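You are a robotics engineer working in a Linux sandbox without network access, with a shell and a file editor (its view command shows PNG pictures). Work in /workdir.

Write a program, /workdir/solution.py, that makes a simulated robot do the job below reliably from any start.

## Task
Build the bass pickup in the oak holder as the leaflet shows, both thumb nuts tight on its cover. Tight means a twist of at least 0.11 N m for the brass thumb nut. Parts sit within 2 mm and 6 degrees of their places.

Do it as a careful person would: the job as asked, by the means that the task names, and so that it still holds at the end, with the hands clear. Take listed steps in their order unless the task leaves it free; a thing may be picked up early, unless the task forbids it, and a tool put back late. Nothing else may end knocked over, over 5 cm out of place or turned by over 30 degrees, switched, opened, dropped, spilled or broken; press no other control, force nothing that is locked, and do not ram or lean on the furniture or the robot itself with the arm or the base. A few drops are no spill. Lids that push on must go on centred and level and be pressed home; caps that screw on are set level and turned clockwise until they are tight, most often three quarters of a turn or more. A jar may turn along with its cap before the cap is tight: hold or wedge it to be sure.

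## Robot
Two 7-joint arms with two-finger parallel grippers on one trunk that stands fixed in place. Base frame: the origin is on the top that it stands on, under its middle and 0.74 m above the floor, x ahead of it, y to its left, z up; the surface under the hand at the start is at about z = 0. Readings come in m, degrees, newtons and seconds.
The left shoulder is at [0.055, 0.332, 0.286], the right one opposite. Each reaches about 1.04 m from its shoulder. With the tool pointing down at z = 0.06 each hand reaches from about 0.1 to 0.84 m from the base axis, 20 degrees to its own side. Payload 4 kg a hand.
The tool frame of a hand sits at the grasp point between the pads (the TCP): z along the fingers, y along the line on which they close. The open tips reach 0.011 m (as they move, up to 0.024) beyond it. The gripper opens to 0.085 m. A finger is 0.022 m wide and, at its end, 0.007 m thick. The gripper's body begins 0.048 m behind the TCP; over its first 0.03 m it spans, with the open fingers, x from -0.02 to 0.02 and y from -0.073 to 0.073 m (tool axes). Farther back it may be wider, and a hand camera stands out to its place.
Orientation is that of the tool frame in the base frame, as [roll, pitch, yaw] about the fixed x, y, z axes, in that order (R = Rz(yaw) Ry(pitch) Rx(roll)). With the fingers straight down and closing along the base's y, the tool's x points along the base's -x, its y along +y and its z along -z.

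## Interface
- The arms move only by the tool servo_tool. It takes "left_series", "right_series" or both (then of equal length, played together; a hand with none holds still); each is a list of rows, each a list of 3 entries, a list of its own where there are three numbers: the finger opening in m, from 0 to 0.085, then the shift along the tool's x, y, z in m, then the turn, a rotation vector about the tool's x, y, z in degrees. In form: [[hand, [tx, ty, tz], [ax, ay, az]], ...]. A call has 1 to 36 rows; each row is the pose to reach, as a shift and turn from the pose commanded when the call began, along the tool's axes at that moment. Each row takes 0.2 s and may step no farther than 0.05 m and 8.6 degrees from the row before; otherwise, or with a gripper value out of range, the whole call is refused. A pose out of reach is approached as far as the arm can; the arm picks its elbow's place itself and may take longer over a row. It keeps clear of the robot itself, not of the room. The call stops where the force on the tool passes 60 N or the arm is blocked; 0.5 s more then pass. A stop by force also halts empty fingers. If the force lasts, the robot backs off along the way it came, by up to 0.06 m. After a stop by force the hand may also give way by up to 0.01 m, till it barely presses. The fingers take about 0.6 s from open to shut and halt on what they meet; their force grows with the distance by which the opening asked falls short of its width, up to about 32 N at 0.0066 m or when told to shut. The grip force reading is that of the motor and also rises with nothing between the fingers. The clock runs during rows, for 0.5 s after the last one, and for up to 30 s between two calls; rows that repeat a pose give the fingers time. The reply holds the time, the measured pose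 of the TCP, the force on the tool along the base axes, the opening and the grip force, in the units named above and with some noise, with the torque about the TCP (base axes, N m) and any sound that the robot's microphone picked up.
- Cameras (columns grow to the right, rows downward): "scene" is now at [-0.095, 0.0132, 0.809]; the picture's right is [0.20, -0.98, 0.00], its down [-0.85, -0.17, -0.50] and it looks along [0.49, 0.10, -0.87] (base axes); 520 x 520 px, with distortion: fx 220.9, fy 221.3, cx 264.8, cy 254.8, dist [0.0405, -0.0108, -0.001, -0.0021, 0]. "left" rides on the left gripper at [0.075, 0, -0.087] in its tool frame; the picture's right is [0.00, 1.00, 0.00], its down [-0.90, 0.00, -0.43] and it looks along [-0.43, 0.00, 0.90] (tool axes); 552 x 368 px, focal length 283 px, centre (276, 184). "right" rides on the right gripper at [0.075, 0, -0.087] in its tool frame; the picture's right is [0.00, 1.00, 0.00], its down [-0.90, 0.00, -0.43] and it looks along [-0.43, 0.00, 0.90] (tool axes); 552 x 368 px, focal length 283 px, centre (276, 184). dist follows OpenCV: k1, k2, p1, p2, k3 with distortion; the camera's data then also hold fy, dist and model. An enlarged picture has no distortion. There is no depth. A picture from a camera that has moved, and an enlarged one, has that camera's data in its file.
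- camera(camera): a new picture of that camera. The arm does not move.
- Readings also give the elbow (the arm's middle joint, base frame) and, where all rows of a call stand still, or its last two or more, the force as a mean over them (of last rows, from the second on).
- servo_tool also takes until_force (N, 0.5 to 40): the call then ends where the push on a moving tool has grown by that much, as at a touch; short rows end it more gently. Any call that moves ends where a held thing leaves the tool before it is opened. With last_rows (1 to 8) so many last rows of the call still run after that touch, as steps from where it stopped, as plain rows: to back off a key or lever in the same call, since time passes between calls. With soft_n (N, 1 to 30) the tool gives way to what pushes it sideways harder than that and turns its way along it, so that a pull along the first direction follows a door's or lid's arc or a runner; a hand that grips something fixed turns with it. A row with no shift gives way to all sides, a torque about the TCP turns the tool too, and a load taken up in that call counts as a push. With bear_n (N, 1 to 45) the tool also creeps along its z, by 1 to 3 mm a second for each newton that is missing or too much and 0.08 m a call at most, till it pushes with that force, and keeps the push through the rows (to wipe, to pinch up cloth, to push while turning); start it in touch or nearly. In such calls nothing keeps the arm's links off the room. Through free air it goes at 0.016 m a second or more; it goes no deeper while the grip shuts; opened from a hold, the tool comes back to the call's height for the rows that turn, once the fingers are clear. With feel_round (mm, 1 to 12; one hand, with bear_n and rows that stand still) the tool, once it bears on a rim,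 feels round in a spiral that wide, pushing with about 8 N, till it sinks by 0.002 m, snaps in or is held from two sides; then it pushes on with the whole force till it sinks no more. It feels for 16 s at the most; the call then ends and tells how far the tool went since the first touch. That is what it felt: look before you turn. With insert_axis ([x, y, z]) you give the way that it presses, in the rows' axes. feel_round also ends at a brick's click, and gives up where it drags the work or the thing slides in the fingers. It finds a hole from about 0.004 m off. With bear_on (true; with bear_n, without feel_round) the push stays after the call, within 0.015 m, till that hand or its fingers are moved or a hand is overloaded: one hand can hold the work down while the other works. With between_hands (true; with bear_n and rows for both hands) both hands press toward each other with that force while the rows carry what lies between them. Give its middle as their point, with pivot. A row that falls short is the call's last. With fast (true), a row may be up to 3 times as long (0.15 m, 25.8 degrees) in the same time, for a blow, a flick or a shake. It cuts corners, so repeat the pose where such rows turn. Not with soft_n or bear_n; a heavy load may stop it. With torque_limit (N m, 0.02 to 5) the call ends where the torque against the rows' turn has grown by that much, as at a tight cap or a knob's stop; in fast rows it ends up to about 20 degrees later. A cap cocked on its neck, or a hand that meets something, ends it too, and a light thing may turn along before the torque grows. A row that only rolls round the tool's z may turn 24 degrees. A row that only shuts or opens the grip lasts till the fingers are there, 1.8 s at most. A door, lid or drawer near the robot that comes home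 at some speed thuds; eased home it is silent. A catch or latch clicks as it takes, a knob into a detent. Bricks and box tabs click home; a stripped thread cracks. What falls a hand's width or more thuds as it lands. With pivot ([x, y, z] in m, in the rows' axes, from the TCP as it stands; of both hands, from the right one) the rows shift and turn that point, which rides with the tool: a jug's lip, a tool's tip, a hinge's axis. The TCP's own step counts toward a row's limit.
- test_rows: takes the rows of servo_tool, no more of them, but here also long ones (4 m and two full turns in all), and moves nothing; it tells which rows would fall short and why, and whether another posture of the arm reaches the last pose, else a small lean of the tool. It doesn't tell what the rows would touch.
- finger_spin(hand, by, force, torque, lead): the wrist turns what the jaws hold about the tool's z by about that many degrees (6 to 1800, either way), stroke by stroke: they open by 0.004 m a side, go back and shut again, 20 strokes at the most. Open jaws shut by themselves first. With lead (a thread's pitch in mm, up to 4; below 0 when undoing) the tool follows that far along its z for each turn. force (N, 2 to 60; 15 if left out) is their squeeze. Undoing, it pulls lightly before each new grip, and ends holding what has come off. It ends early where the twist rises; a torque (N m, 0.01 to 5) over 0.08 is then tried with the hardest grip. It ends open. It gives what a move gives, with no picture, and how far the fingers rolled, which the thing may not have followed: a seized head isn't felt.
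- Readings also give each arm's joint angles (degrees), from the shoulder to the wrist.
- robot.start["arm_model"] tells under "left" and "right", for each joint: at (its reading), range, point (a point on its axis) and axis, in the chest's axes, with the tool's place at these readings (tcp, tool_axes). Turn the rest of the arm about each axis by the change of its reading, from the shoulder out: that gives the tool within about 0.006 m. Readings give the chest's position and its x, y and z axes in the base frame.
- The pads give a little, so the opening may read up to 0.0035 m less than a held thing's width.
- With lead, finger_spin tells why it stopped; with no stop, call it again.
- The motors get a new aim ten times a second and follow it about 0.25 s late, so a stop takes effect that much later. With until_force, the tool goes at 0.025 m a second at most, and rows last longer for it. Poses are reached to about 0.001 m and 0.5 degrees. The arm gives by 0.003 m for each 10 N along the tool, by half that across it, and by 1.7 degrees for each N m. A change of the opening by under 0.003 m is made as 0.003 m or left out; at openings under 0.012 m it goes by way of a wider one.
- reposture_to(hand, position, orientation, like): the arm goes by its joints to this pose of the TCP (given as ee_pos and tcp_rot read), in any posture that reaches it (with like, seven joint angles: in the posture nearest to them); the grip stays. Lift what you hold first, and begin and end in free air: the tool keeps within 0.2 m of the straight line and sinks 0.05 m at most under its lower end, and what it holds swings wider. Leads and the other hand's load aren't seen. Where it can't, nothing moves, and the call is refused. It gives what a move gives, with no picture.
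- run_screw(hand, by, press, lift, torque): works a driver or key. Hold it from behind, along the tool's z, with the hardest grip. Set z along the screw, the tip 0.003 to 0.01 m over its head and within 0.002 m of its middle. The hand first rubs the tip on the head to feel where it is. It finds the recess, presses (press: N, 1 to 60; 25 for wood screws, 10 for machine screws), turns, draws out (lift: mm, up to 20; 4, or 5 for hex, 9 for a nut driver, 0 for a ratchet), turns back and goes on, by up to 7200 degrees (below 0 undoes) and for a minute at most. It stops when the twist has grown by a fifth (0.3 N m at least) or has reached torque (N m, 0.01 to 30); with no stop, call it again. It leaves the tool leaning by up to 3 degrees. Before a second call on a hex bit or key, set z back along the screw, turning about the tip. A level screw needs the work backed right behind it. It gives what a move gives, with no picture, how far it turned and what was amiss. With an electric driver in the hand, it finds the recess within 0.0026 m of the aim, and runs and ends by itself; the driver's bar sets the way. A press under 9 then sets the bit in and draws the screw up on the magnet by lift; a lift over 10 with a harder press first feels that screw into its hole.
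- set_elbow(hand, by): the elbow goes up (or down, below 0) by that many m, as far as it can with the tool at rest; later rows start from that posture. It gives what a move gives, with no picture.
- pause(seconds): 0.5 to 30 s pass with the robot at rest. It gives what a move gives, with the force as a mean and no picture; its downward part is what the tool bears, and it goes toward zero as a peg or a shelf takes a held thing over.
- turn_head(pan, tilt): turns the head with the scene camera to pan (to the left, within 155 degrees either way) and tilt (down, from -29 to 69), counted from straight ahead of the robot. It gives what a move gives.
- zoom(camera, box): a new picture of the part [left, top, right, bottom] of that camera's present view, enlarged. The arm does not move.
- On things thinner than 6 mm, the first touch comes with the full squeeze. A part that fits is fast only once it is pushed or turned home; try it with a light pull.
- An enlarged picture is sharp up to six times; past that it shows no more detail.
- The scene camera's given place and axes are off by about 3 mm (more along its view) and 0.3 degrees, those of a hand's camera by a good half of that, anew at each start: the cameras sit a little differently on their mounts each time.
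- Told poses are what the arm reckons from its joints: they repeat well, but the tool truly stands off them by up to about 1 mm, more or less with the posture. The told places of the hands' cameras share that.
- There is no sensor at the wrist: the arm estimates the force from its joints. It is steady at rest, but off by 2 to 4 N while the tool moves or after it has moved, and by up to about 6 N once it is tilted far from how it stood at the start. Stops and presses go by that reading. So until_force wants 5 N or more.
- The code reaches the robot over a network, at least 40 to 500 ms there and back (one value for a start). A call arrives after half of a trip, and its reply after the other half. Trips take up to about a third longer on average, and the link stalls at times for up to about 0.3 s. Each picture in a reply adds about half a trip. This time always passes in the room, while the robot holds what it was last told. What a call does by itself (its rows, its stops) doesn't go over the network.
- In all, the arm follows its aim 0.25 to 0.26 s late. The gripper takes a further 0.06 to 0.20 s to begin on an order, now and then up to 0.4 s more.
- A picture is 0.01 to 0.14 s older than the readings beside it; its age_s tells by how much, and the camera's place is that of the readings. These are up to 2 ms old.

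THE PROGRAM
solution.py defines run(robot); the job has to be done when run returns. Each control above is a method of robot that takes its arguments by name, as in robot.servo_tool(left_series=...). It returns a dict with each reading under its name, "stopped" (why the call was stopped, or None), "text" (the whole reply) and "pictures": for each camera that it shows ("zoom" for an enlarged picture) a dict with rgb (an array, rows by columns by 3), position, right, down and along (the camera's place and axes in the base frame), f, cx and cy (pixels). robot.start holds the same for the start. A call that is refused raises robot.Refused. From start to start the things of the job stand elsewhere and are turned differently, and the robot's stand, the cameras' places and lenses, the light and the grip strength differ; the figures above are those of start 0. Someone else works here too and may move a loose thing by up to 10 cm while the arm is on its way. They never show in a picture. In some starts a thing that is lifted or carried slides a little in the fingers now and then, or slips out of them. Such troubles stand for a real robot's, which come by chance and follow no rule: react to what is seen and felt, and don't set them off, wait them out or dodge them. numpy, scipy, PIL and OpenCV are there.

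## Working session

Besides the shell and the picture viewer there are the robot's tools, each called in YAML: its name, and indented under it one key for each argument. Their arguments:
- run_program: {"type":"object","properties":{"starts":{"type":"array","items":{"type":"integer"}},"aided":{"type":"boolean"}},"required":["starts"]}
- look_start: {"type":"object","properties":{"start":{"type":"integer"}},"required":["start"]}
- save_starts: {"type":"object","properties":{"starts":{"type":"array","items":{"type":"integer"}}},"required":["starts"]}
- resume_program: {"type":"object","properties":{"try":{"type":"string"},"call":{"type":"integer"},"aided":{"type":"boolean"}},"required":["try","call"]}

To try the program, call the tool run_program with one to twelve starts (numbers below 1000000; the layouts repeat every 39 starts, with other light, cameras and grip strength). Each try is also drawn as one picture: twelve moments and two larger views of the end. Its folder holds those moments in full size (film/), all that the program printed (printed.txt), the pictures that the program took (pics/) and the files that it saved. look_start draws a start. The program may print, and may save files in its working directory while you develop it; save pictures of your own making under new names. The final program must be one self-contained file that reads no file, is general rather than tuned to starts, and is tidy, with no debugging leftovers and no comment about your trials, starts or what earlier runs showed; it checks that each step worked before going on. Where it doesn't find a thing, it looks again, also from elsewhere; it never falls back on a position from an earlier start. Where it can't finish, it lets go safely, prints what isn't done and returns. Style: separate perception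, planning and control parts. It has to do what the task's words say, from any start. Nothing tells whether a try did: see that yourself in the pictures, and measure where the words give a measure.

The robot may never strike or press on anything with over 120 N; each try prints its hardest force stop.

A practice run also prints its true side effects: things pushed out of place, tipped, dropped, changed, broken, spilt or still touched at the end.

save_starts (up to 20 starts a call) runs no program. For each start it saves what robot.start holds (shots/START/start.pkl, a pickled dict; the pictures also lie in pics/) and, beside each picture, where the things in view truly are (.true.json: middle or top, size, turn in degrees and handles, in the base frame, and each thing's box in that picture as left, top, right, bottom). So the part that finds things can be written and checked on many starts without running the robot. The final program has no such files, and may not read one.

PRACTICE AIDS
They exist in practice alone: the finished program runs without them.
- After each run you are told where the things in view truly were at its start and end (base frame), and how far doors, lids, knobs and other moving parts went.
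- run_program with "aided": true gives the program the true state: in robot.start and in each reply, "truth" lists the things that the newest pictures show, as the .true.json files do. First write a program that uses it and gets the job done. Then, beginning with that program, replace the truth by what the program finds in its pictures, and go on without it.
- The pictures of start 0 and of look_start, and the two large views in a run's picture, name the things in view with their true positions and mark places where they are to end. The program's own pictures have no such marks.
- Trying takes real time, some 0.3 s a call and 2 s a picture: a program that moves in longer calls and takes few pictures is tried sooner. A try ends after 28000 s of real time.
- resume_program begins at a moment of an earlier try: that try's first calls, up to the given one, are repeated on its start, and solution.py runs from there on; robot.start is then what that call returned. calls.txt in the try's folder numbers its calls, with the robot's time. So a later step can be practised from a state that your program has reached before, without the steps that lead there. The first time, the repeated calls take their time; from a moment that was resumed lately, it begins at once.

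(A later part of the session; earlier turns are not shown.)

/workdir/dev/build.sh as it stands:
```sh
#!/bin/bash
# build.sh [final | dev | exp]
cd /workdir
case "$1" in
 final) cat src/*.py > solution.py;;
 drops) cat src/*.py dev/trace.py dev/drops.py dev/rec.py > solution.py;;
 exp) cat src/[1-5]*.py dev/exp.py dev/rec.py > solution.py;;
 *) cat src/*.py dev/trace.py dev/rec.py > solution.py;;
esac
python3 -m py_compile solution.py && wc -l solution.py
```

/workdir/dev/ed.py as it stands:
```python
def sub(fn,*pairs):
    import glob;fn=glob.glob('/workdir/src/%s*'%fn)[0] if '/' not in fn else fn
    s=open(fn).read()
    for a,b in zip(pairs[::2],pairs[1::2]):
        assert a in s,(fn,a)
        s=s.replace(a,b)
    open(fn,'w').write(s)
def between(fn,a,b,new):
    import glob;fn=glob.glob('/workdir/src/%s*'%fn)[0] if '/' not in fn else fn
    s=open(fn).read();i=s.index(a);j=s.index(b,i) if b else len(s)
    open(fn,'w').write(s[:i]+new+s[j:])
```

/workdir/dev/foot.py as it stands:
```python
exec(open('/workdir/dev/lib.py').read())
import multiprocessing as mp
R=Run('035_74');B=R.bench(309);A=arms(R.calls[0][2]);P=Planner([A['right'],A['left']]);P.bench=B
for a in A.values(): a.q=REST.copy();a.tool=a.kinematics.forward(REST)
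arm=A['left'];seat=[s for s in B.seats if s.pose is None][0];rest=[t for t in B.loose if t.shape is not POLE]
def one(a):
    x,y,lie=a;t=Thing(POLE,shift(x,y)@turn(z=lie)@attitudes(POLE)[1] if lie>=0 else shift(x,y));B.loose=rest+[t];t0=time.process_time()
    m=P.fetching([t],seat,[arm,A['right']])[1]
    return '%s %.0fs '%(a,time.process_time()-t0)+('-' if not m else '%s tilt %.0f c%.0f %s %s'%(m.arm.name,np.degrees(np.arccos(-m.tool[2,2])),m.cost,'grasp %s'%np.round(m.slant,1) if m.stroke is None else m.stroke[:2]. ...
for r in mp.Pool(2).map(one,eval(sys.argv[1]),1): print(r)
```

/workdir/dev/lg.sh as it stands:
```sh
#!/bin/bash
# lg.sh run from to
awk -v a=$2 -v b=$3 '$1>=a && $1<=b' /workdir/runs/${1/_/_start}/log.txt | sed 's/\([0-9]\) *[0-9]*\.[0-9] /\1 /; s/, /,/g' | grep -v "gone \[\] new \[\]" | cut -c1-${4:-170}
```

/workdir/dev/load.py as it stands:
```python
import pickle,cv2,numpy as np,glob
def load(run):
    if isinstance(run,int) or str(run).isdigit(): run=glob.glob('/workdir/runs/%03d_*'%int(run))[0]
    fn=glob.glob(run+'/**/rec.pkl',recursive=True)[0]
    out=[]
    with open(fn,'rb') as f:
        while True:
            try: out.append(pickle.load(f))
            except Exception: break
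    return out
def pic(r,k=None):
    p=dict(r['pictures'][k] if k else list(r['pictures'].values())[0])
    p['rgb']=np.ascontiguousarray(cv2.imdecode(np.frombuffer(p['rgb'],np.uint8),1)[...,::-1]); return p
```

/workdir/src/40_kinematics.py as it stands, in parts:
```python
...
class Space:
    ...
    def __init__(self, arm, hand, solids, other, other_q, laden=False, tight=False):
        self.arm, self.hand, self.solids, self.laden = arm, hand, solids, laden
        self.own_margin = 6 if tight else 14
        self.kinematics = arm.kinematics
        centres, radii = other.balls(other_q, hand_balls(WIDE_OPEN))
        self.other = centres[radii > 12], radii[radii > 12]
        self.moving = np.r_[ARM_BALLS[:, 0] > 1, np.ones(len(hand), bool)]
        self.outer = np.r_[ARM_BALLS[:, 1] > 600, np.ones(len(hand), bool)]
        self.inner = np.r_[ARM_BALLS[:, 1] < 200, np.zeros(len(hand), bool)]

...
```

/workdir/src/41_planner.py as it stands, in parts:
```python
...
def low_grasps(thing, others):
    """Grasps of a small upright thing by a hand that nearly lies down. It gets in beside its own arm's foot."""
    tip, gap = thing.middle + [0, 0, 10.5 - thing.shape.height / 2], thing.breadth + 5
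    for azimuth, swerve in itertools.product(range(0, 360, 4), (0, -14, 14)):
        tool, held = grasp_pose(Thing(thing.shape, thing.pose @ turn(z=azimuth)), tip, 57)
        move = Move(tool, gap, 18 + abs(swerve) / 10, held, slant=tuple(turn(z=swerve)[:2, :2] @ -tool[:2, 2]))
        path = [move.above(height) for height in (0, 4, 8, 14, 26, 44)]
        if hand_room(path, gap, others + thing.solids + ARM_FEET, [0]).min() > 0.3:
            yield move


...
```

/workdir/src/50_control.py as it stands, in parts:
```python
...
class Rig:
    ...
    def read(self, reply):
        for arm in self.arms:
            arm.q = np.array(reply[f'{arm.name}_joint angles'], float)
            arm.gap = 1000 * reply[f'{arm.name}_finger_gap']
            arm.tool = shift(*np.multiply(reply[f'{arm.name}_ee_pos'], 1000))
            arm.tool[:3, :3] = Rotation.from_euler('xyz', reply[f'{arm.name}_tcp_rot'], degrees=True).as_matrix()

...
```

```bash
cd /workdir && export OMP_NUM_THREADS=1 OPENBLAS_NUM_THREADS=1 && python3 - <<'EOF'
exec(open('/workdir/dev/ed.py').read())
sub('40','self.own_margin = 6 if tight else 14','self.own_margin = 4 if tight else 14')
sub('41','itertools.product(range(0, 360, 4), (0, -14, 14))','itertools.product(range(0, 360, 2), (0, -20, 20))')
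EOF
dev/build.sh dev; python3 dev/foot.py "[(54,405,-1),(53,405.5,-1),(54.5,404.5,-1),(54,404,-1),(52,403,-1),(50,406,-1),(45,405,-1),(54,400,-1)]"
```

```text
2393 solution.py
(54, 405, -1) 2s left tilt 57 c28 grasp [ 0.8 -0.1] [  18.   70.   67.  126.  -26.   77. -117.]
(53, 405.5, -1) 2s left tilt 57 c28 grasp [ 0.8 -0.1] [  18.   70.   67.  126.  -26.   77. -117.]
(54.5, 404.5, -1) 2s left tilt 57 c28 grasp [ 0.8 -0.1] [  18.   70.   67.  126.  -26.   77. -117.]
(54, 404, -1) 2s left tilt 57 c28 grasp [ 0.8 -0.1] [  14.   63.   59.  126.  -22.   73. -127.]
(52, 403, -1) 3s -
(50, 406, -1) 2s left tilt 57 c28 grasp [ 0.8 -0.1] [  18.   70.   67.  126.  -26.   76. -117.]
(45, 405, -1) 3s -
(54, 400, -1) 3s -
```

```bash
cd /workdir && export OMP_NUM_THREADS=1 OPENBLAS_NUM_THREADS=1 && cat dev/resume.py | head -40; python3 dev/resume.py 035_74 308 "near pole 5" 16
```

```text
# resume.py run call [action]  -> builds solution.py that goes on from the state noted at/before that call
from lib import *
import subprocess
name,n=sys.argv[1],int(sys.argv[2]);R=Run(name);m,st=[(m,kw) for m,kw in R.states if m<=n][-1];print('state at',m,st['seat'])
b=dict(st['blob'],anchor=R.states[0][1]['blob']['frame'],lenses={k:{a:(np.zeros(pic({'pictures':{'zoom':p}})['rgb'].shape[:2]+(0,)) if a=='rgb' else v) for a,v in p.items()} for k,p in R.calls[0][2]['pictures'].items()},model=R.calls[0][2]['arm_model'],q0=R.calls[0][2])
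b.pop('q0')
subprocess.run('dev/build.sh dev',shell=True);s=open('solution.py').read()
code='''
import base64,pickle as _p,zlib
_B=_p.loads(zlib.decompress(base64.b64decode(%r)))
def _resumed(robot):
    robot.start=dict(robot.start,arm_model=_B['model'],pictures=_B['lenses'])
    job=Job(robot);SH={s.name:s for s in KIT};b=_B
    B=job.bench=job.planner.bench=Bench(Thing(HOLDER,b['anchor']));B.frame=b['frame']
    for seat,p in zip(B.seats,b['seats']): seat.pose=p
    B.pole_block.pose=b['block'];B.leaflet.pose=b['leaflet'];B.cells=b['cells'];B.doubt=b['doubt'].copy();B.loose=[Thing(SH[a],p,su) for a,p,su in b['loose']]
    job.tight={s for s in B.seats if s.name in b['tight']}
    for a in job.rig.arms:
        a.camera,a.asked_gap,aim,held=b['arms'][a.name];a.held=held and Thing(SH[held[0]],held[1])
        if a.name==b['arm']: job.arm=a
    arm=job.arm
    try:
        %s
        for seat in B.seats[1:]: 
            if job.done(seat): continue
            for _ in range(%d):
                try: job.attempt(seat)
                except Setback: pass
                if job.done(seat): break
            else: break
            if seat.name==%r: break
    finally: job.finish()
    print('undone',job.undone()[:3],_SB[:5])
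_run=_resumed
'''%(__import__('base64').b64encode(__import__('zlib').compress(pickle.dumps(b))),sys.argv[5] if len(sys.argv)>5 else 'pass',int(sys.argv[4]) if len(sys.argv)>4 else 12,sys.argv[3] if len(sys.argv)>3 else '')
open('solution.py','w').write(s+code)
2393 solution.py
state at 306 near pole 4
```

resume_program:
  try: "035_start74"
  call: 306

```text
start 74: the program ran to its end; ended at 761 s after 92 calls; force stops 0; side effects: none; picture: runs/039_start74/film.png
truly, at the start (base frame, m): pickup base plate middle [0.372, -0.011, 0.019], turned -5.0 degrees; bar magnet middle [0.555, -0.119, 0.003], turned 142.0 degrees; wound coil middle [0.131, 0.195, 0.007], turned 144.0 degrees; bar magnet middle [0.188, 0.054, 0.003], turned 97.0 degrees; wound coil middle [0.371, 0.415, 0.007], turned -130.0 degrees; steel pole middle [0.248, 0.158, 0.01], turned 89.0 degrees; steel pole middle [0.219, 0.283, 0.01], turned 148.0 degrees; steel pole middle [0.578, 0.422, 0.01], turned -106.0 degrees; steel pole middle [0.258, 0.001, 0.01], turned -165.0 degrees; steel pole middle [0.248, 0.267, 0.01], turned 125.0 degrees; steel pole middle [0.264, 0.226, 0.01], turned 65.0 degrees; steel pole middle [0.364, 0.319, 0.01], turned 24.0 degrees; steel pole middle [0.416, 0.295, 0.01], turned -121.0 degrees; steel pole middle [0.333, 0.334, 0.01], turned 17.0 degrees; pickup cover middle [0.429, 0.176, 0.012], turned 98.0 degrees; brass thumb nut middle [0.102, 0.087, 0.006], turned -135.0 degrees
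truly, at the end (base frame, m): pickup base plate middle [0.334, 0.177, 0.035], turned 90.0 degrees; wound coil middle [0.323, 0.177, 0.035], turned -90.0 degrees; wound coil middle [0.347, 0.178, 0.035], turned 90.0 degrees; steel pole middle [0.347, 0.16, 0.037], turned 80.0 degrees; steel pole middle [0.322, 0.213, 0.037], turned -56.0 degrees; steel pole middle [0.346, 0.196, 0.037], turned 146.0 degrees; steel pole middle [0.323, 0.196, 0.037], turned 10.0 degrees; steel pole middle [0.347, 0.214, 0.037], turned 179.0 degrees; steel pole middle [0.347, 0.178, 0.037], turned 107.0 degrees; steel pole middle [0.347, 0.141, 0.037], turned 145.0 degrees; steel pole middle [0.323, 0.141, 0.037], turned -56.0 degrees; steel pole middle [0.323, 0.177, 0.037], turned -140.0 degrees; steel pole middle [0.322, 0.159, 0.037], turned -12.0 degrees; pickup cover middle [0.429, 0.176, 0.012], turned 98.0 degrees; brass thumb nut middle [0.102, 0.087, 0.006], turned -135.0 degrees; brass thumb nut middle [0.456, 0.327, 0.006], turned -20.0 degrees
undone ['cover', 'right thumb nut', 'left thumb nut'] []
real time 87 cpu 11
```

```bash
cd /workdir && dev/lg.sh 039_74 0 200 170 | grep -v "register\|remeasure\|held\|attempt" | tail -60 | cut -c1-170
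```

```text
   2 fetching [pole@[53.1,405.5,9.5] h-0 up1.00 s0.77,Move(left [72.6,411.1,23.7] tilt57 yaw-164 gap14 c28.1)]
   6 fetching [pole@[54.2,404.9,9.5] h0 up1.00 s0.86,Move(left [73.7,410.6,23.7] tilt57 yaw-164 gap14 c26.2)]
   8 lower 0.5 err [-0.5  0.2] z 24.2
  10 bring [near pole 4] -> None
  10 setting_down Move(left [224.1,74.8,23.7] tilt57 yaw-120 gap21 c5.8)
  13 lower 2.1 err [ 0.3 -0.3] z 23.8
  16 fetching [pole@[214.1,56.9,9.5] h-120 up1.00 s1.00,Move(left [214.1,56.9,33.2] tilt0 yaw-105 gap25 c5.8)]
  19 fetching [pole@[214.6,55.4,9.5] h1 up1.00 s0.90,Move(left [214.6,55.4,33.2] tilt0 yaw-104 gap25 c3.1)]
  21 lower 0.7 err [-0.   0.2] z 33.9
  25 bring [near pole 4] -> Move(left [322.6,195.4,61.9] tilt-1 yaw-90 gap13 c1.6)
  27 lower 0.6 err [-0.2  0.7] z 80.5
  30 lower 14.2 err [0.6 0.8] z 80.4
  32 lower 0.1 err [-0.3 -0. ] z 80.3
  35 lower 14.5 err [-0.3 -0.4] z 80.3
  37 lower 0.3 err [-0.3  0.4] z 80.1
  40 lower 14.5 err [0.3 1.6] z 80.3
  42 lower 0.5 err [-0.6 -0.1] z 80.4
  45 lower 14.1 err [-0.6  0.2] z 80.3
  47 lower 0.3 err [0.1 0.1] z 80.5
  50 lower 15.2 err [0.2 0.7] z 80.3
  52 lower 0.8 err [-0.1  0.2] z 80.4
  55 lower 15.5 err [-1.7  0.4] z 80.5
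  57 lower 0.8 err [0.1 0.3] z 80.3
  60 lower 15.2 err [0.  1.9] z 80.3
  62 lower 0.3 err [-0.4 -0.1] z 80.0
  65 lower 15.1 err [-0.7 -0. ] z 80.3
  66 insert near pole 4 False
  67 setting_down Move(left [253.7,76.4,33.9] tilt-0 yaw-120 gap21 c1.7)
  69 lower 1.8 err [-0.1  0.4] z 33.7
  73 inspect True [-0.1,-0.1,0.5,0.1,-0.1,-0.0] s1.11
  73 fetching [pole@[254.1,77.6,9.5] h-120 up1.00 s0.85,Move(left [254.1,77.6,33.2] tilt0 yaw-120 gap25 c3.3)]
  75 fetching [pole@[254.4,76.8,9.5] h0 up1.00 s0.99,Move(left [254.4,76.8,33.2] tilt0 yaw-120 gap25 c3.2)]
  77 lower 0.1 err [-0.1  1. ] z 33.3
  81 bring [near pole 5] -> Move(left [322.8,213.4,61.5] tilt-1 yaw-90 gap13 c1.8)
  83 lower -0.4 err [0.4 0.2] z 79.1
  86 lower 1.1 err [-0.1 -0.2] z 65.8
  86 insert near pole 5 True
  90 inspect True [-0.0,0.1,-0.6,-0.1,-0.1,-0.0] s1.20
```

View /workdir/runs/039_start74/film.png

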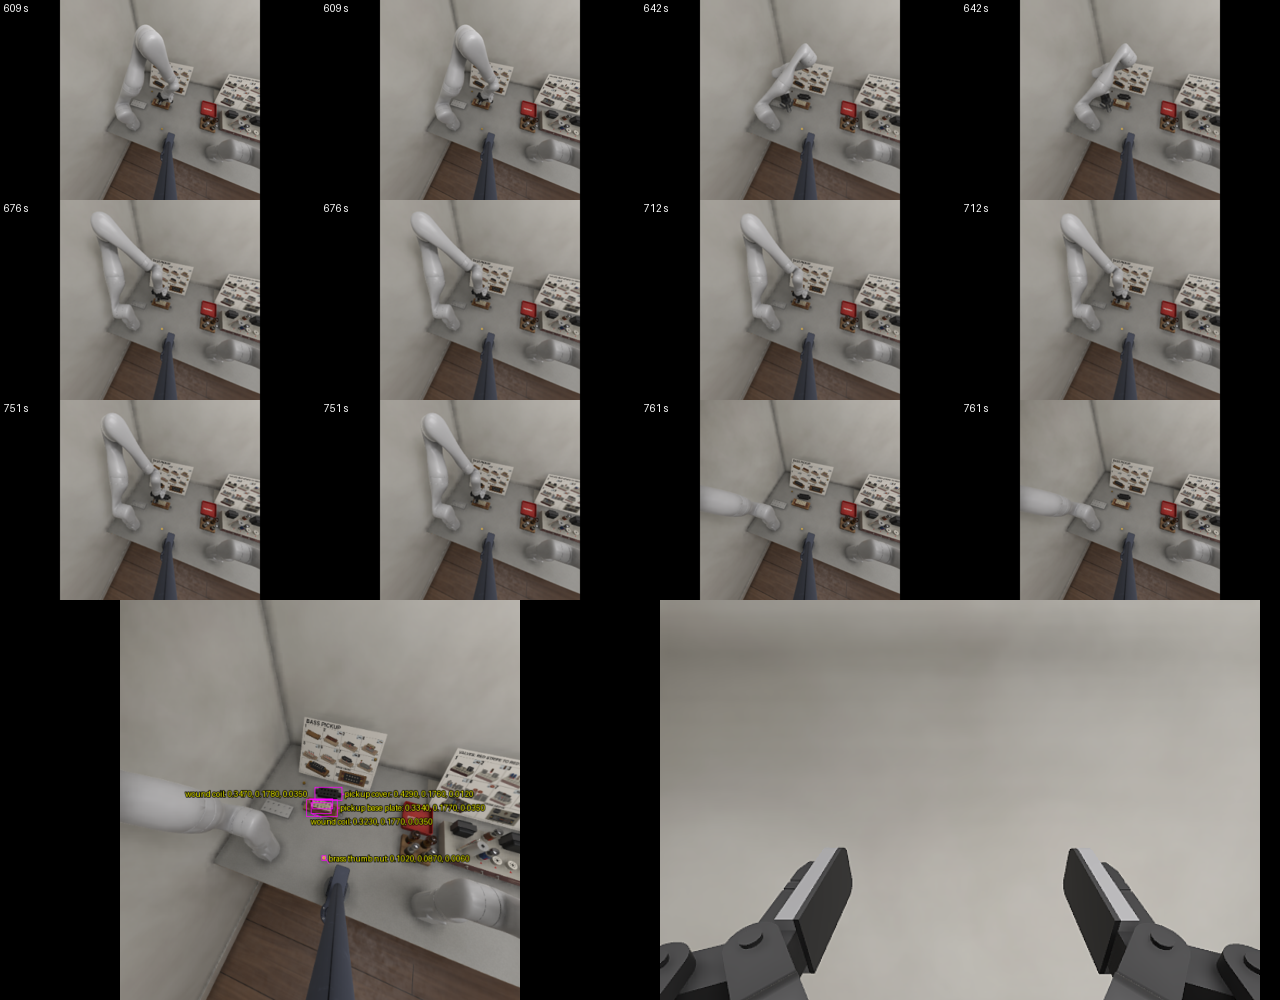

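```bash
cd /workdir && export OMP_NUM_THREADS=1 OPENBLAS_NUM_THREADS=1 && dev/build.sh dev && cat src/30_perception.py && cat dev/kin.py | head -60
```

```text
2393 solution.py
# ======================================================================================
# Perception: pictures, and the fitting of drawings to their edges
# ======================================================================================

SIGHT_STEPS = np.r_[0.8, 1.6, 2.8, 4.5:46:4.5, 56, 75]  # distances from an edge at which its line of sight is tested
WINDOW, TEXEL = 15.0, 0.75  # half the width and the grain of the window in which a pole's shading is judged


def camera_pose(picture):
    pose = shift(*np.multiply(picture['position'], 1000))
    pose[:3, :3] = Rotation.from_matrix(np.c_[picture['right'], picture['down'], picture['along']]).as_matrix()
    return pose


def blurred(image, sigma):
    return cv2.GaussianBlur(image.astype('f4'), (0, 0), sigma)


def sample(image, uv):
    """The image at pixel places (rows, columns, 2); zero outside it."""
    return cv2.remap(image, (uv - 0.5).astype('f4'), None, cv2.INTER_LINEAR)


class View:
    """A picture without distortion, its camera, its edges and the mask of what may be used of it."""

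    def __init__(self, picture, pose):
        self.pose, self.eye = pose, pose[:3, 3]
        self.focal, self.centre = picture['f'], np.array([picture['cx'], picture['cy']])
        self.rgb = picture['rgb']
        light = blurred((self.rgb.astype('f4') / 255) ** 2.2, 1.0)  # in linear light, blur does not shift an edge
        smooth = np.dstack([light.mean(2), 1.8 * (light[..., 0] - light[..., 2])])
        dx, dy = cv2.Sobel(smooth, -1, 1, 0), cv2.Sobel(smooth, -1, 0, 1)
        # Edges as vectors at twice their angle, so that it does not matter which side is the darker one.
        self.tensor = blurred(np.dstack([(dx * dx - dy * dy).sum(2), 2 * (dx * dy).sum(2)]), 0.7)
        energy, glow = norm(self.tensor), blurred(smooth[..., 0] + 0.01, 3) ** 1.4
        self.grain = 5 * glow * np.percentile(energy / glow, 40) + 1e-9
        crest = np.maximum(energy - blurred(energy, 3), 0)  # leaves out the soft edges of shadows
        self.field = unit(self.tensor) * (crest / (energy + self.grain))[..., None]
        self.usable = np.pad(np.ones(np.subtract(self.rgb.shape[:2], 6), 'u1'), 3)

    @cached_property
    def tints(self):
        """Brightness, warmth and redness of each pixel, as logarithms of their ratios to the bench's."""
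        red, green, blue = cv2.split(np.log(blurred(self.rgb, 1.2) + 10))
        tints = np.dstack([green, red - blue, red - green])
        grey = tints[::3, ::3][(abs(red - blue - 0.07) + (green < np.median(green) - 0.5))[::3, ::3] < 0.2]
        return tints - np.median(grey, 0) if len(grey) else tints

    def project(self, points):
        local = (points - self.eye) @ self.pose[:3, :3]
        return self.centre + self.focal * local[..., :2] / np.maximum(local[..., 2:], 1)

    def rays(self, uv):
        return unit(np.insert((uv - self.centre) / self.focal, 2, 1, axis=-1) @ self.pose[:3, :3].T)

    def on_level(self, uv, z):
        """Where the rays through these pixels reach a height."""
        rays = self.rays(uv)
        return self.eye + rays * (z - self.eye[2]) / np.minimum(rays[..., 2:], -0.05)

    def scale(self, point):
        """Pixels to the millimetre near a point."""
        return self.focal / max((point - self.eye) @ self.pose[:3, 2], 30)

    def bench_scale(self):
        return self.scale(self.on_level(np.array(self.usable.shape[::-1]) / 2, 10))

    def shows(self, points):
        return sample(self.usable, self.project(points)[None])[0] > 0 if len(points) else np.zeros(0, bool)

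    def mask_balls(self, centres, radii):
        rows, columns = self.usable.shape
        rays = self.rays(np.stack(np.meshgrid(np.arange(2, columns, 4), np.arange(2, rows, 4)), -1))
        tangents = ((centres - self.eye) ** 2).sum(1) - radii ** 2
        outside = tangents > 400
        free = (rays @ (centres[outside] - self.eye).T < np.sqrt(tangents[outside])).all(-1)
        self.usable &= cv2.resize(free.astype('u1'), (columns, rows))

    def beside(self, solids):
        """The mask of the pixels that these solids leave free."""
        free = np.ones_like(self.usable)
        for solid in solids:
            outline = cv2.convexHull(self.project(solid.corners()).clip(-2e4, 2e4).astype('i4'))
            cv2.fillConvexPoly(free, outline, 0)
            cv2.polylines(free, [outline], True, 0, 5)
        return free

    def mask_edges(self, thing, blockers=()):
        """Leaves out the edges that this thing accounts for, but not those of others that lie across it."""
        edges = self.edges(thing.shape, thing.pose, blockers)
        if len(edges):
            reach = 1 + 0.5 * self.scale(thing.middle)
            edges = edges[self.crossings(*self.trace(thing.pose, edges), reach)[1].max(1) > 0.5]
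        ends = self.project(apply(thing.pose, edges[:, :1] + np.array([[-1.7], [1.7]]) * edges[:, 1:]))
        cv2.polylines(self.usable, list(ends.astype('i4')), False, 0, int(3 + self.scale(thing.middle)))

    def edges(self, shape, pose, blockers=()):
        """The edge samples of a shape, in its own frame, that are neither hidden nor seen end on."""
        back = inverse(pose)
        eye = apply(back, self.eye)
        edges = shape.edges(eye)
        sight = unit(eye - edges[:, 0])
        path = edges[:, 0] + SIGHT_STEPS[:, None, None] * sight
        clear = distances(path, shape.solids + [solid.moved(back) for solid in blockers]).min((0, 2)) > -0.15
        return edges[clear & (abs((sight * edges[:, 1]).sum(1)) < 0.95)]

    def trace(self, pose, edges):
        """Pixels of edge samples, their normals in the picture, and these at twice the angle."""
        uv = self.project(apply(pose, edges[:, 0]))
        x, y = unit(self.project(apply(pose, edges[:, 0] + 0.1 * edges[:, 1])) - uv).T
        return uv, np.c_[y, -x], np.c_[y * y - x * x, -2 * x * y]

    def crossings(self, uv, normals, doubled, reach):
        """Offsets and strengths of the picture's edges that run alongside the samples."""
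        steps = about(reach + 1.5, 0.75)
        places = uv[:, None] + steps[:, None] * normals[:, None]
        tensor = sample(self.tensor, places)
        along = np.maximum((tensor * doubled[:, None]).sum(-1), 0)
        before, at, after = (np.sqrt(along[:, k:len(steps) - 2 + k]) for k in range(3))
        offsets = steps[1:-1] + 0.375 * (before - after) / np.minimum(before - 2 * at + after, -1e-9)
        peak = (at > before) & (at >= after) & (sample(self.usable, places[:, 1:-1]) > 0)
        strengths = along / (norm(tensor) + sample(self.grain, uv[:, None]) + 1e-9)
        return np.where(peak, offsets, 0), peak * strengths[:, 1:-1]


def scan(view, shape, poses, shifts, step, blockers=()):
    """Tries each pose at each shift, a step apart, and gives the one that best suits the picture's edges."""
    blur = max(0.7, 0.45 * step * view.scale(poses[0][:3, 3]))
    span = view.project(Thing(shape, poses[0]).middle + shifts)
    margin = 0.7 * (shape.length + shape.height) * view.scale(poses[0][:3, 3]) + 3 * blur
    (left, top), (right, bottom) = np.clip([span.min(0) - margin, span.max(0) + margin], 0, None).astype(int)
    window = np.s_[top:bottom, left:right]
    if not view.usable[window].any():
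        return poses[len(poses) // 2]
    field = blurred(view.field[window] * view.usable[window][..., None], blur)
    scores = np.zeros((len(poses), len(shifts)))
    for score, pose in zip(scores, poses):
        edges = view.edges(shape, pose, blockers)
        edges = edges[(middles(min(len(edges), 90)) * len(edges)).astype(int)]
        if len(edges):
            doubled = view.trace(pose, edges)[2]
            places = view.project(apply(pose, edges[:, 0]) + shifts[:, None]) - (left, top)
            weights = (((1 + doubled @ doubled.T) / 2) ** 4).sum(1) ** -0.6  # edges in a rare direction count more
            score[:] = np.einsum('ijk,jk,j->i', sample(field, places), doubled, weights) / weights.sum()
    which, where = np.unravel_index(scores.argmax(), scores.shape)
    return shift(*shifts[where]) @ poses[which]


def all_round(matches, doubled):
    """The mean match of some edges, marked down if those that run in one direction match badly."""
    angles = np.radians(np.arange(0, 360, 45))
    alike = ((1 + doubled @ [np.cos(angles), np.sin(angles)]) / 2) ** 4
    worst = ((matches @ alike + 0.5 * matches.mean()) / (alike.sum(0) + 0.5)).min()
    return np.sqrt(worst * matches.mean())


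def fit(view, shape, pose, spread, reach, blockers=(), least=0.6):
    """The thing moved onto the picture's edges that lie within reach. The spread tells how far it may be
    off, as shifts along and turns about its own axes; its support suffers if under the least share of it shows."""
    scale = view.scale(pose[:3, 3])
    fine, noise = max(0.7, 0.2 * scale), max(1.0, 0.3 * scale)
    prior = np.diag(1 / np.maximum(spread, 1e-3) ** 2)
    twist, unhidden = np.zeros(6), view.edges(shape, pose, blockers)
    for wide in np.geomspace(max(reach * scale, 3 * fine), 3 * fine, 3):
        now = pose @ twisted(twist)
        edges = unhidden[view.shows(apply(now, unhidden[:, 0]))]
        if len(edges) < 12:
            return Thing(shape, pose, 0.0)
        uv, normals, doubled = view.trace(now, edges)
        offsets, strengths = view.crossings(uv, normals, doubled, wide)
        slopes = np.transpose([((view.project(apply(pose @ twisted(twist + nudge), edges[:, 0])) - uv) * normals).sum(1)
                               for nudge in 0.1 * np.eye(6)]) / 0.1
        step = np.zeros(6)
        for width in np.geomspace(wide / 2, max(wide / 5, fine), 5):
            match = strengths * np.exp(-0.5 * ((offsets - (slopes @ step)[:, None]) / width) ** 2)
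            weights = match / (match.sum(1, keepdims=True) + 0.3) / noise ** 2
            step = np.linalg.solve(slopes.T * weights.sum(1) @ slopes + prior,
                                   slopes.T @ (weights * offsets).sum(1) - prior @ twist)
        twist += step
    shown = min(1, len(edges) / (least * len(unhidden)))
    crispness = shape.crispness * (0.8 if Thing(shape, pose).on_edge else 1)  # on its edge, its ends hardly show
    return Thing(shape, pose @ twisted(twist), shown * all_round(match.max(1), doubled) / crispness)


def shadings(axis, blur):
    """Patterns of brightness in a window round a pole, whose axis has its z along the line of sight: the window's
    weights, orthonormal patterns of the surroundings and of the pole, and bands along the thirds of its side."""
    axis = axis * (1 if axis[2] < 0 else -1)
    spots = (about(WINDOW, TEXEL) + 1j * about(WINDOW, TEXEL)[:, None]) * np.exp(-1j * np.arctan2(axis[1], axis[0]))
    along, across = spots.real, spots.imag
    radius, half = POLE.width / 2, (POLE.height / 2 - 0.3) * np.hypot(*axis[:2])
    bulge = -axis[2] * np.sqrt(np.maximum(radius ** 2 - across ** 2, 0))
    body = np.clip(0.5 + np.array([radius - abs(across), half + bulge - abs(along)]) / TEXEL, 0, 1).prod(0)
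    end = body * np.clip(0.5 + (along - half + bulge) / TEXEL, 0, 1)
    stripes = [np.maximum(0, 1 - abs(across - middle) / 1.2) for middle in np.linspace(-6.6, 6.6, 12)]
    ground = [shade * slope for shade in (1, blurred(body, 3.5 / TEXEL)) for slope in (1 + 0 * along, along, across)]
    own = [(body - end) * pattern for pattern in stripes[2:-2] + [along]] + [end, end * along]
    patterns = np.dstack(ground + [blurred(np.dstack(stripes[2:-2] + own), blur / TEXEL)])
    roots = np.sqrt(np.clip(3 - ndimage.distance_transform_edt(body < 0.5) * TEXEL / 2, 0, 1)).reshape(-1, 1)
    basis = roots * np.linalg.qr(roots * patterns.reshape(len(roots), -1))[0]
    thirds = [abs(along - axis[2] * 0.8 * radius - k * 0.55 * half) < 0.2 * half + 0.8 for k in (-1, 0, 1)]
    bands = np.transpose([(third * stripe).ravel() for third in thirds for stripe in stripes])
    return [part.astype('f4') for part in (roots[:, 0] ** 2, *np.hsplit(basis, [-len(own)]), bands / bands.sum(0))]


def gleam(view, pole, reach, turns):
    """Measures a pole on its side, whose outline is faint, by its shading: a light ridge from end to end.
    Its support is the share of the contrast round it that this explains."""
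    ray = unit(pole.middle - view.eye)
    right = unit(np.cross(view.pose[:3, 1], ray))
    frame = np.array([right, np.cross(ray, right), ray])
    steps, size = about(WINDOW + reach, TEXEL), len(about(WINDOW, TEXEL))
    patch = sample(view.tints[..., 0], view.project(pole.middle + np.dstack(np.meshgrid(steps, steps)) @ frame[:2]))
    windows = np.lib.stride_tricks.sliding_window_view((patch - np.median(patch)).clip(-0.45, 0.8), (size, size))
    count, windows = len(windows), windows.reshape(-1, size * size)
    squares, blur, supports = windows ** 2 + 0.025 ** 2, max(0.65, 1.4 / view.scale(pole.middle)), []
    for angle in turns:
        weights, ground, own, bands = shadings(frame @ pole.tipped(z=angle)[:3, 2], blur)
        left, middle, right = np.split((windows @ bands).reshape(-1, 3, 12), [3, 9], 2)
        ridge = (middle.max(2) - np.maximum(left.min(2), right.min(2))).min(1)
        contrast = norm(windows @ own) + 1e-6
        share = contrast ** 2 / (squares @ weights - norm(windows @ ground) ** 2)
        supports.append(share * np.clip(0.4 * ridge * np.sqrt(weights.sum()) / contrast, 0, 1))
    which, row, column = np.unravel_index(np.argmax(supports), (len(turns), count, count))
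    middle = pole.middle + TEXEL * (np.array([column, row]) - count // 2) @ frame[:2]
    pose = shift(*view.on_level(view.project(middle), pole.middle[2]) - pole.middle) @ pole.tipped(z=turns[which])
    return Thing(POLE, pose, np.max(supports) * view.shows(middle[None])[0])


# kinematic dry run of the job on true layouts
exec(open('/workdir/dev/lib.py').read())
import multiprocessing as mp,os
LAY=pickle.load(open('/workdir/dev/layouts.pkl','rb'));ST=Run('017_8').calls[0][2];V=int(os.environ.get('V',0))
class FakeView:
    usable=np.ones((2,2),'u1')
    def beside(s,x): return s.usable
class FakeRig(Rig):
    def __init__(s):
        A=arms(ST);s.arms=[A['right'],A['left']];s.travel=0
        for a in s.arms: s.put(a,REST)
    def put(s,a,q): a.q=np.array(q,float);a.tool=a.aim=a.kinematics.forward(a.q)
    def hop(s,a,q): s.travel+=abs(q-a.q).max()/20;s.put(a,q)
    def move(s,a,goal,stride=15,wait=0,**o):
        q=a.q[None];start=a.aim
        for sh in np.linspace(0,1,6)[1:]: q,ok=a.kinematics.converge(q,between_poses(start,goal,sh))
        s.put(a,q[0]);a.gap=a.asked_gap or s.width;return False
    def spin(s,a,*k): return 'torque asked'
    def look(s,a,p): return FakeView()
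Bench.observe=lambda s,v:None;Bench.register=lambda s,v,b=(),reach=3:True;Bench.remeasure=lambda s,v,seat:None
Bench.inspect=lambda s,v,seat:(Thing(seat.shape,s.target(seat)),s.inside is seat)
measure_held=lambda v,t,h:h
class FakeJob(Job):
    def pick(s,thing,move):
        s.rig.width=thing.breadth;s.note('pick',thing.shape.name,thing.middle.round(),move.arm.name,'tilt %.0f c%.1f'%(np.degrees(np.arccos(-move.tool[2,2])),move.cost));return Job.pick(s,thing,move)
    def drag(s,thing,move):
        s.note('drag',thing.shape.name,thing.middle.round(),move.stroke.round(),move.arm.name,'tilt %.0f c%.1f'%(np.degrees(np.arccos(-move.tool[2,2])),move.cost));s.drags=getattr(s,'drags',[])+[(thing.shape.name,thing.middle[:2].round().tolist())];s.rig.width=0;Job.drag(s,thing,move)
    def look_at(s,*a):
        s.bench.loose+=s.__dict__.pop('lost',[]);return FakeView()
    def fetch(s,seat):
        was=list(s.bench.loose)
        try: Job.fetch(s,seat)
        except Setback:
            s.lost=[t for t in was if t not in s.bench.loose];raise
    def insert(s,seat,move):
        r=Job.insert(s,seat,move);s.bench.inside=seat if r else None;return r
    def set_down(s): Job.set_down(s);s.downs.append((s.bench.loose[-1].shape.name[-4:],s.last));s.note('  down',s.bench.loose[-1].middle.round())
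    def note(s,*a):
        if a[0]=='pick': s.last=a[2][:2].astype(int).tolist()
        if V: print(*a)
    def attempt(s,seat):
        try: Job.attempt(s,seat)
        except Setback as e: s.note('!!',e);s.sb.append(str(e));raise
def lying(c,yaw): return shift(c[0],c[1])@turn(z=yaw)@attitudes(POLE)[1]
def one(k):
    global Rig,ATTEMPTS
    random.seed(k);h,P=LAY[k%39];Rig0=Rig;Rig=lambda r:FakeRig();J=FakeJob(None);Rig=Rig0;J.downs=[];J.sb=[];ATTEMPTS=26
    B=J.bench=J.planner.bench=Bench(Thing(HOLDER,shift(*h)@turn(z=90)));B.doubt*=0;B.inside=None
    B.loose=[Thing(SH[n],lying(c,y+90) if t>45 else shift(c[0],c[1],max(0,round(c[2]-SH[n].height/2-.5)))@turn(z=y)) for n,c,y,t in P] if k<39 else []
    rng=np.random.default_rng(k)
    for shape,n in KIT.items():
        while sum(t.shape is shape for t in B.loose)<n:
            c=rng.choice(B.cells[B.within(B.cells)&(norm(B.cells-[*h,0])<(200 if k<39 else 370))&(B.cells[:,0]>20)])+rng.uniform(-10,10,3);y=rng.uniform(0,360)
            t=Thing(shape,shift(*c[:2])@turn(z=y)@attitudes(shape)[rng.integers(1,2+(shape is NUT))] if shape.round and k>=39 and rng.random()<.3 else shift(*c[:2])@turn(z=y))
            if distances(t.outline(),solids_of(B.things)+B.fixtures+[cylinder(55,s*332,(0,300),55) for s in SIDES]+B.leaflet.solids).min()>6 and distances(np.vstack([o.outline() for o in B.things]),t.solids).min()>6: B.loose.append(t)
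    t0=time.process_time();fails=[]
    for seat in B.seats[1:]:
        for _ in range(ATTEMPTS):
            try: J.attempt(seat)
            except Setback: pass
```

```bash
cd /workdir && cat dev/lib.py | head -70; cat dev/build.sh
```

```text
import glob as _g,sys,pickle,time
sys.path.insert(0,'/workdir/dev')
from load import *
for _f in sorted(_g.glob('/workdir/'+__import__('os').environ.get('SRC','src')+'/*.py')): exec(compile(open(_f).read(),_f,'exec'))
np.set_printoptions(precision=1,suppress=True,linewidth=170)
def arms(st):
    chest=shift(*np.multiply(st['chest position'],1000)); chest[:3,:3]=np.array(st['chest axes']).T
    return {h:Arm(h,st['arm_model'][h],chest) for h in('left','right')}
def tp(r,h):
    T=shift(*np.multiply(r[h+'_ee_pos'],1000));T[:3,:3]=Rotation.from_euler('xyz',r[h+'_tcp_rot'],degrees=True).as_matrix();return T
def draw(view,things,blockers=(),gain=.75,k=1,mask=True):
    im=np.clip((view.rgb/255.)**gain*255,0,255).astype('u1').copy()
    if mask: im[view.usable==0]=(im[view.usable==0]*[.75,.75,1]).astype('u1')
    im=cv2.resize(im,None,fx=k,fy=k,interpolation=cv2.INTER_CUBIC)
    for t in things:
        e=view.edges(t.shape,t.pose,blockers)
        for u in view.project(apply(t.pose,e[:,0]))*k:
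            if abs(u).max()<5000: cv2.circle(im,tuple(((u-.5)*16).astype(int).tolist()),12,(0,255,0),-1,cv2.LINE_AA,4)
        u=view.project(t.middle)*k
        if abs(u).max()<5000: cv2.putText(im,'%s %.2f'%(t.shape.name[-5:],t.support),(int(u[0])+8,int(u[1])-8),0,.4,(255,255,0),1)
    return im
def sheet(fn,ims,cols):
    ims=list(ims);h=max(i.shape[0] for i in ims);w=max(i.shape[1] for i in ims)
    ims=[np.pad(i,((0,h-i.shape[0]),(0,w-i.shape[1]),(0,0))) for i in ims]
    while len(ims)%cols: ims.append(ims[0]*0)
    cv2.imwrite(fn,np.vstack([np.hstack(ims[i:i+cols]) for i in range(0,len(ims),cols)])[...,::-1])
def tw(P): return np.r_[P[:3,3],rotation_vector(P)]
SH={s.name:s for s in list(KIT)+[HOLDER,POLE_BLOCK]}
class Run:
    def __init__(s,name):
        s.L=load(name if '/' in name else 'runs/'+name.replace('_','_start'));s.calls={n:(name,kw,r) for n,name,kw,r,t in s.L if not name.startswith('note')}
        s.states=[(n,kw) for n,name,kw,r,t in s.L if name=='note:state'];s.fits=[(n,kw) for n,name,kw,r,t in s.L if name=='note:fit']
        s.cam={h:a[0] for h,a in s.states[0][1]['blob']['arms'].items()} if s.states else {'left':CAMERA_MOUNT,'right':CAMERA_MOUNT}
    def reading(s,n):
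        while 'left_ee_pos' not in s.calls[n][2]: n-=1
        return s.calls[n][2]
    def view(s,n,mask=True):
        name,kw,r=s.calls[n];p=pic(r);h=kw['camera'];A=arms(s.calls[0][2]);rd=s.reading(n)
        for k,a in A.items(): a.q=np.array(rd[k+'_joint angles']);a.gap=1000*rd[k+'_finger_gap'];a.tool=tp(rd,k)
        if h=='scene': v=View(p,camera_pose(p))
        else: A[h].tool=camera_pose(p)@inverse(CAMERA_MOUNT);v=View(p,A[h].tool@s.cam[h]);v.tool=A[h].tool;v.gap=A[h].gap
        class R: arms=list(A.values())
        return Rig.masked(R,v) if mask else v
    def bench(s,n):
        b=[kw for m,kw in s.states if m<n][-1]['blob'];B=Bench(Thing(HOLDER,b['frame']));B.frame=b['frame']
        for seat,p in zip(B.seats,b['seats']): seat.pose=p
        B.pole_block.pose=b['block'];B.leaflet.pose=b['leaflet'];B.cells=b['cells'];B.doubt=b['doubt'].copy();B.loose=[Thing(SH[a],p,su) for a,p,su in b['loose']];return B
    def truth(s,n,name=''):
        return [(t['name'],np.round(np.array(t['centre'])*1000,1).tolist(),t.get('turn'),t.get('tilt')) for t in s.calls[n][2].get('truth',[]) if name in t['name']]
def crop(im,uv,k=2,w=276,h=184):
    x,y=int(np.clip(uv[0]-w/2,0,im.shape[1]-w)),int(np.clip(uv[1]-h/2,0,im.shape[0]-h));return im[y:y+h,x:x+w]
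#!/bin/bash
# build.sh [final | dev | exp]
cd /workdir
case "$1" in
 final) cat src/*.py > solution.py;;
 drops) cat src/*.py dev/trace.py dev/drops.py dev/rec.py > solution.py;;
 exp) cat src/[1-5]*.py dev/exp.py dev/rec.py > solution.py;;
 *) cat src/*.py dev/trace.py dev/rec.py > solution.py;;
esac
python3 -m py_compile solution.py && wc -l solution.py
```

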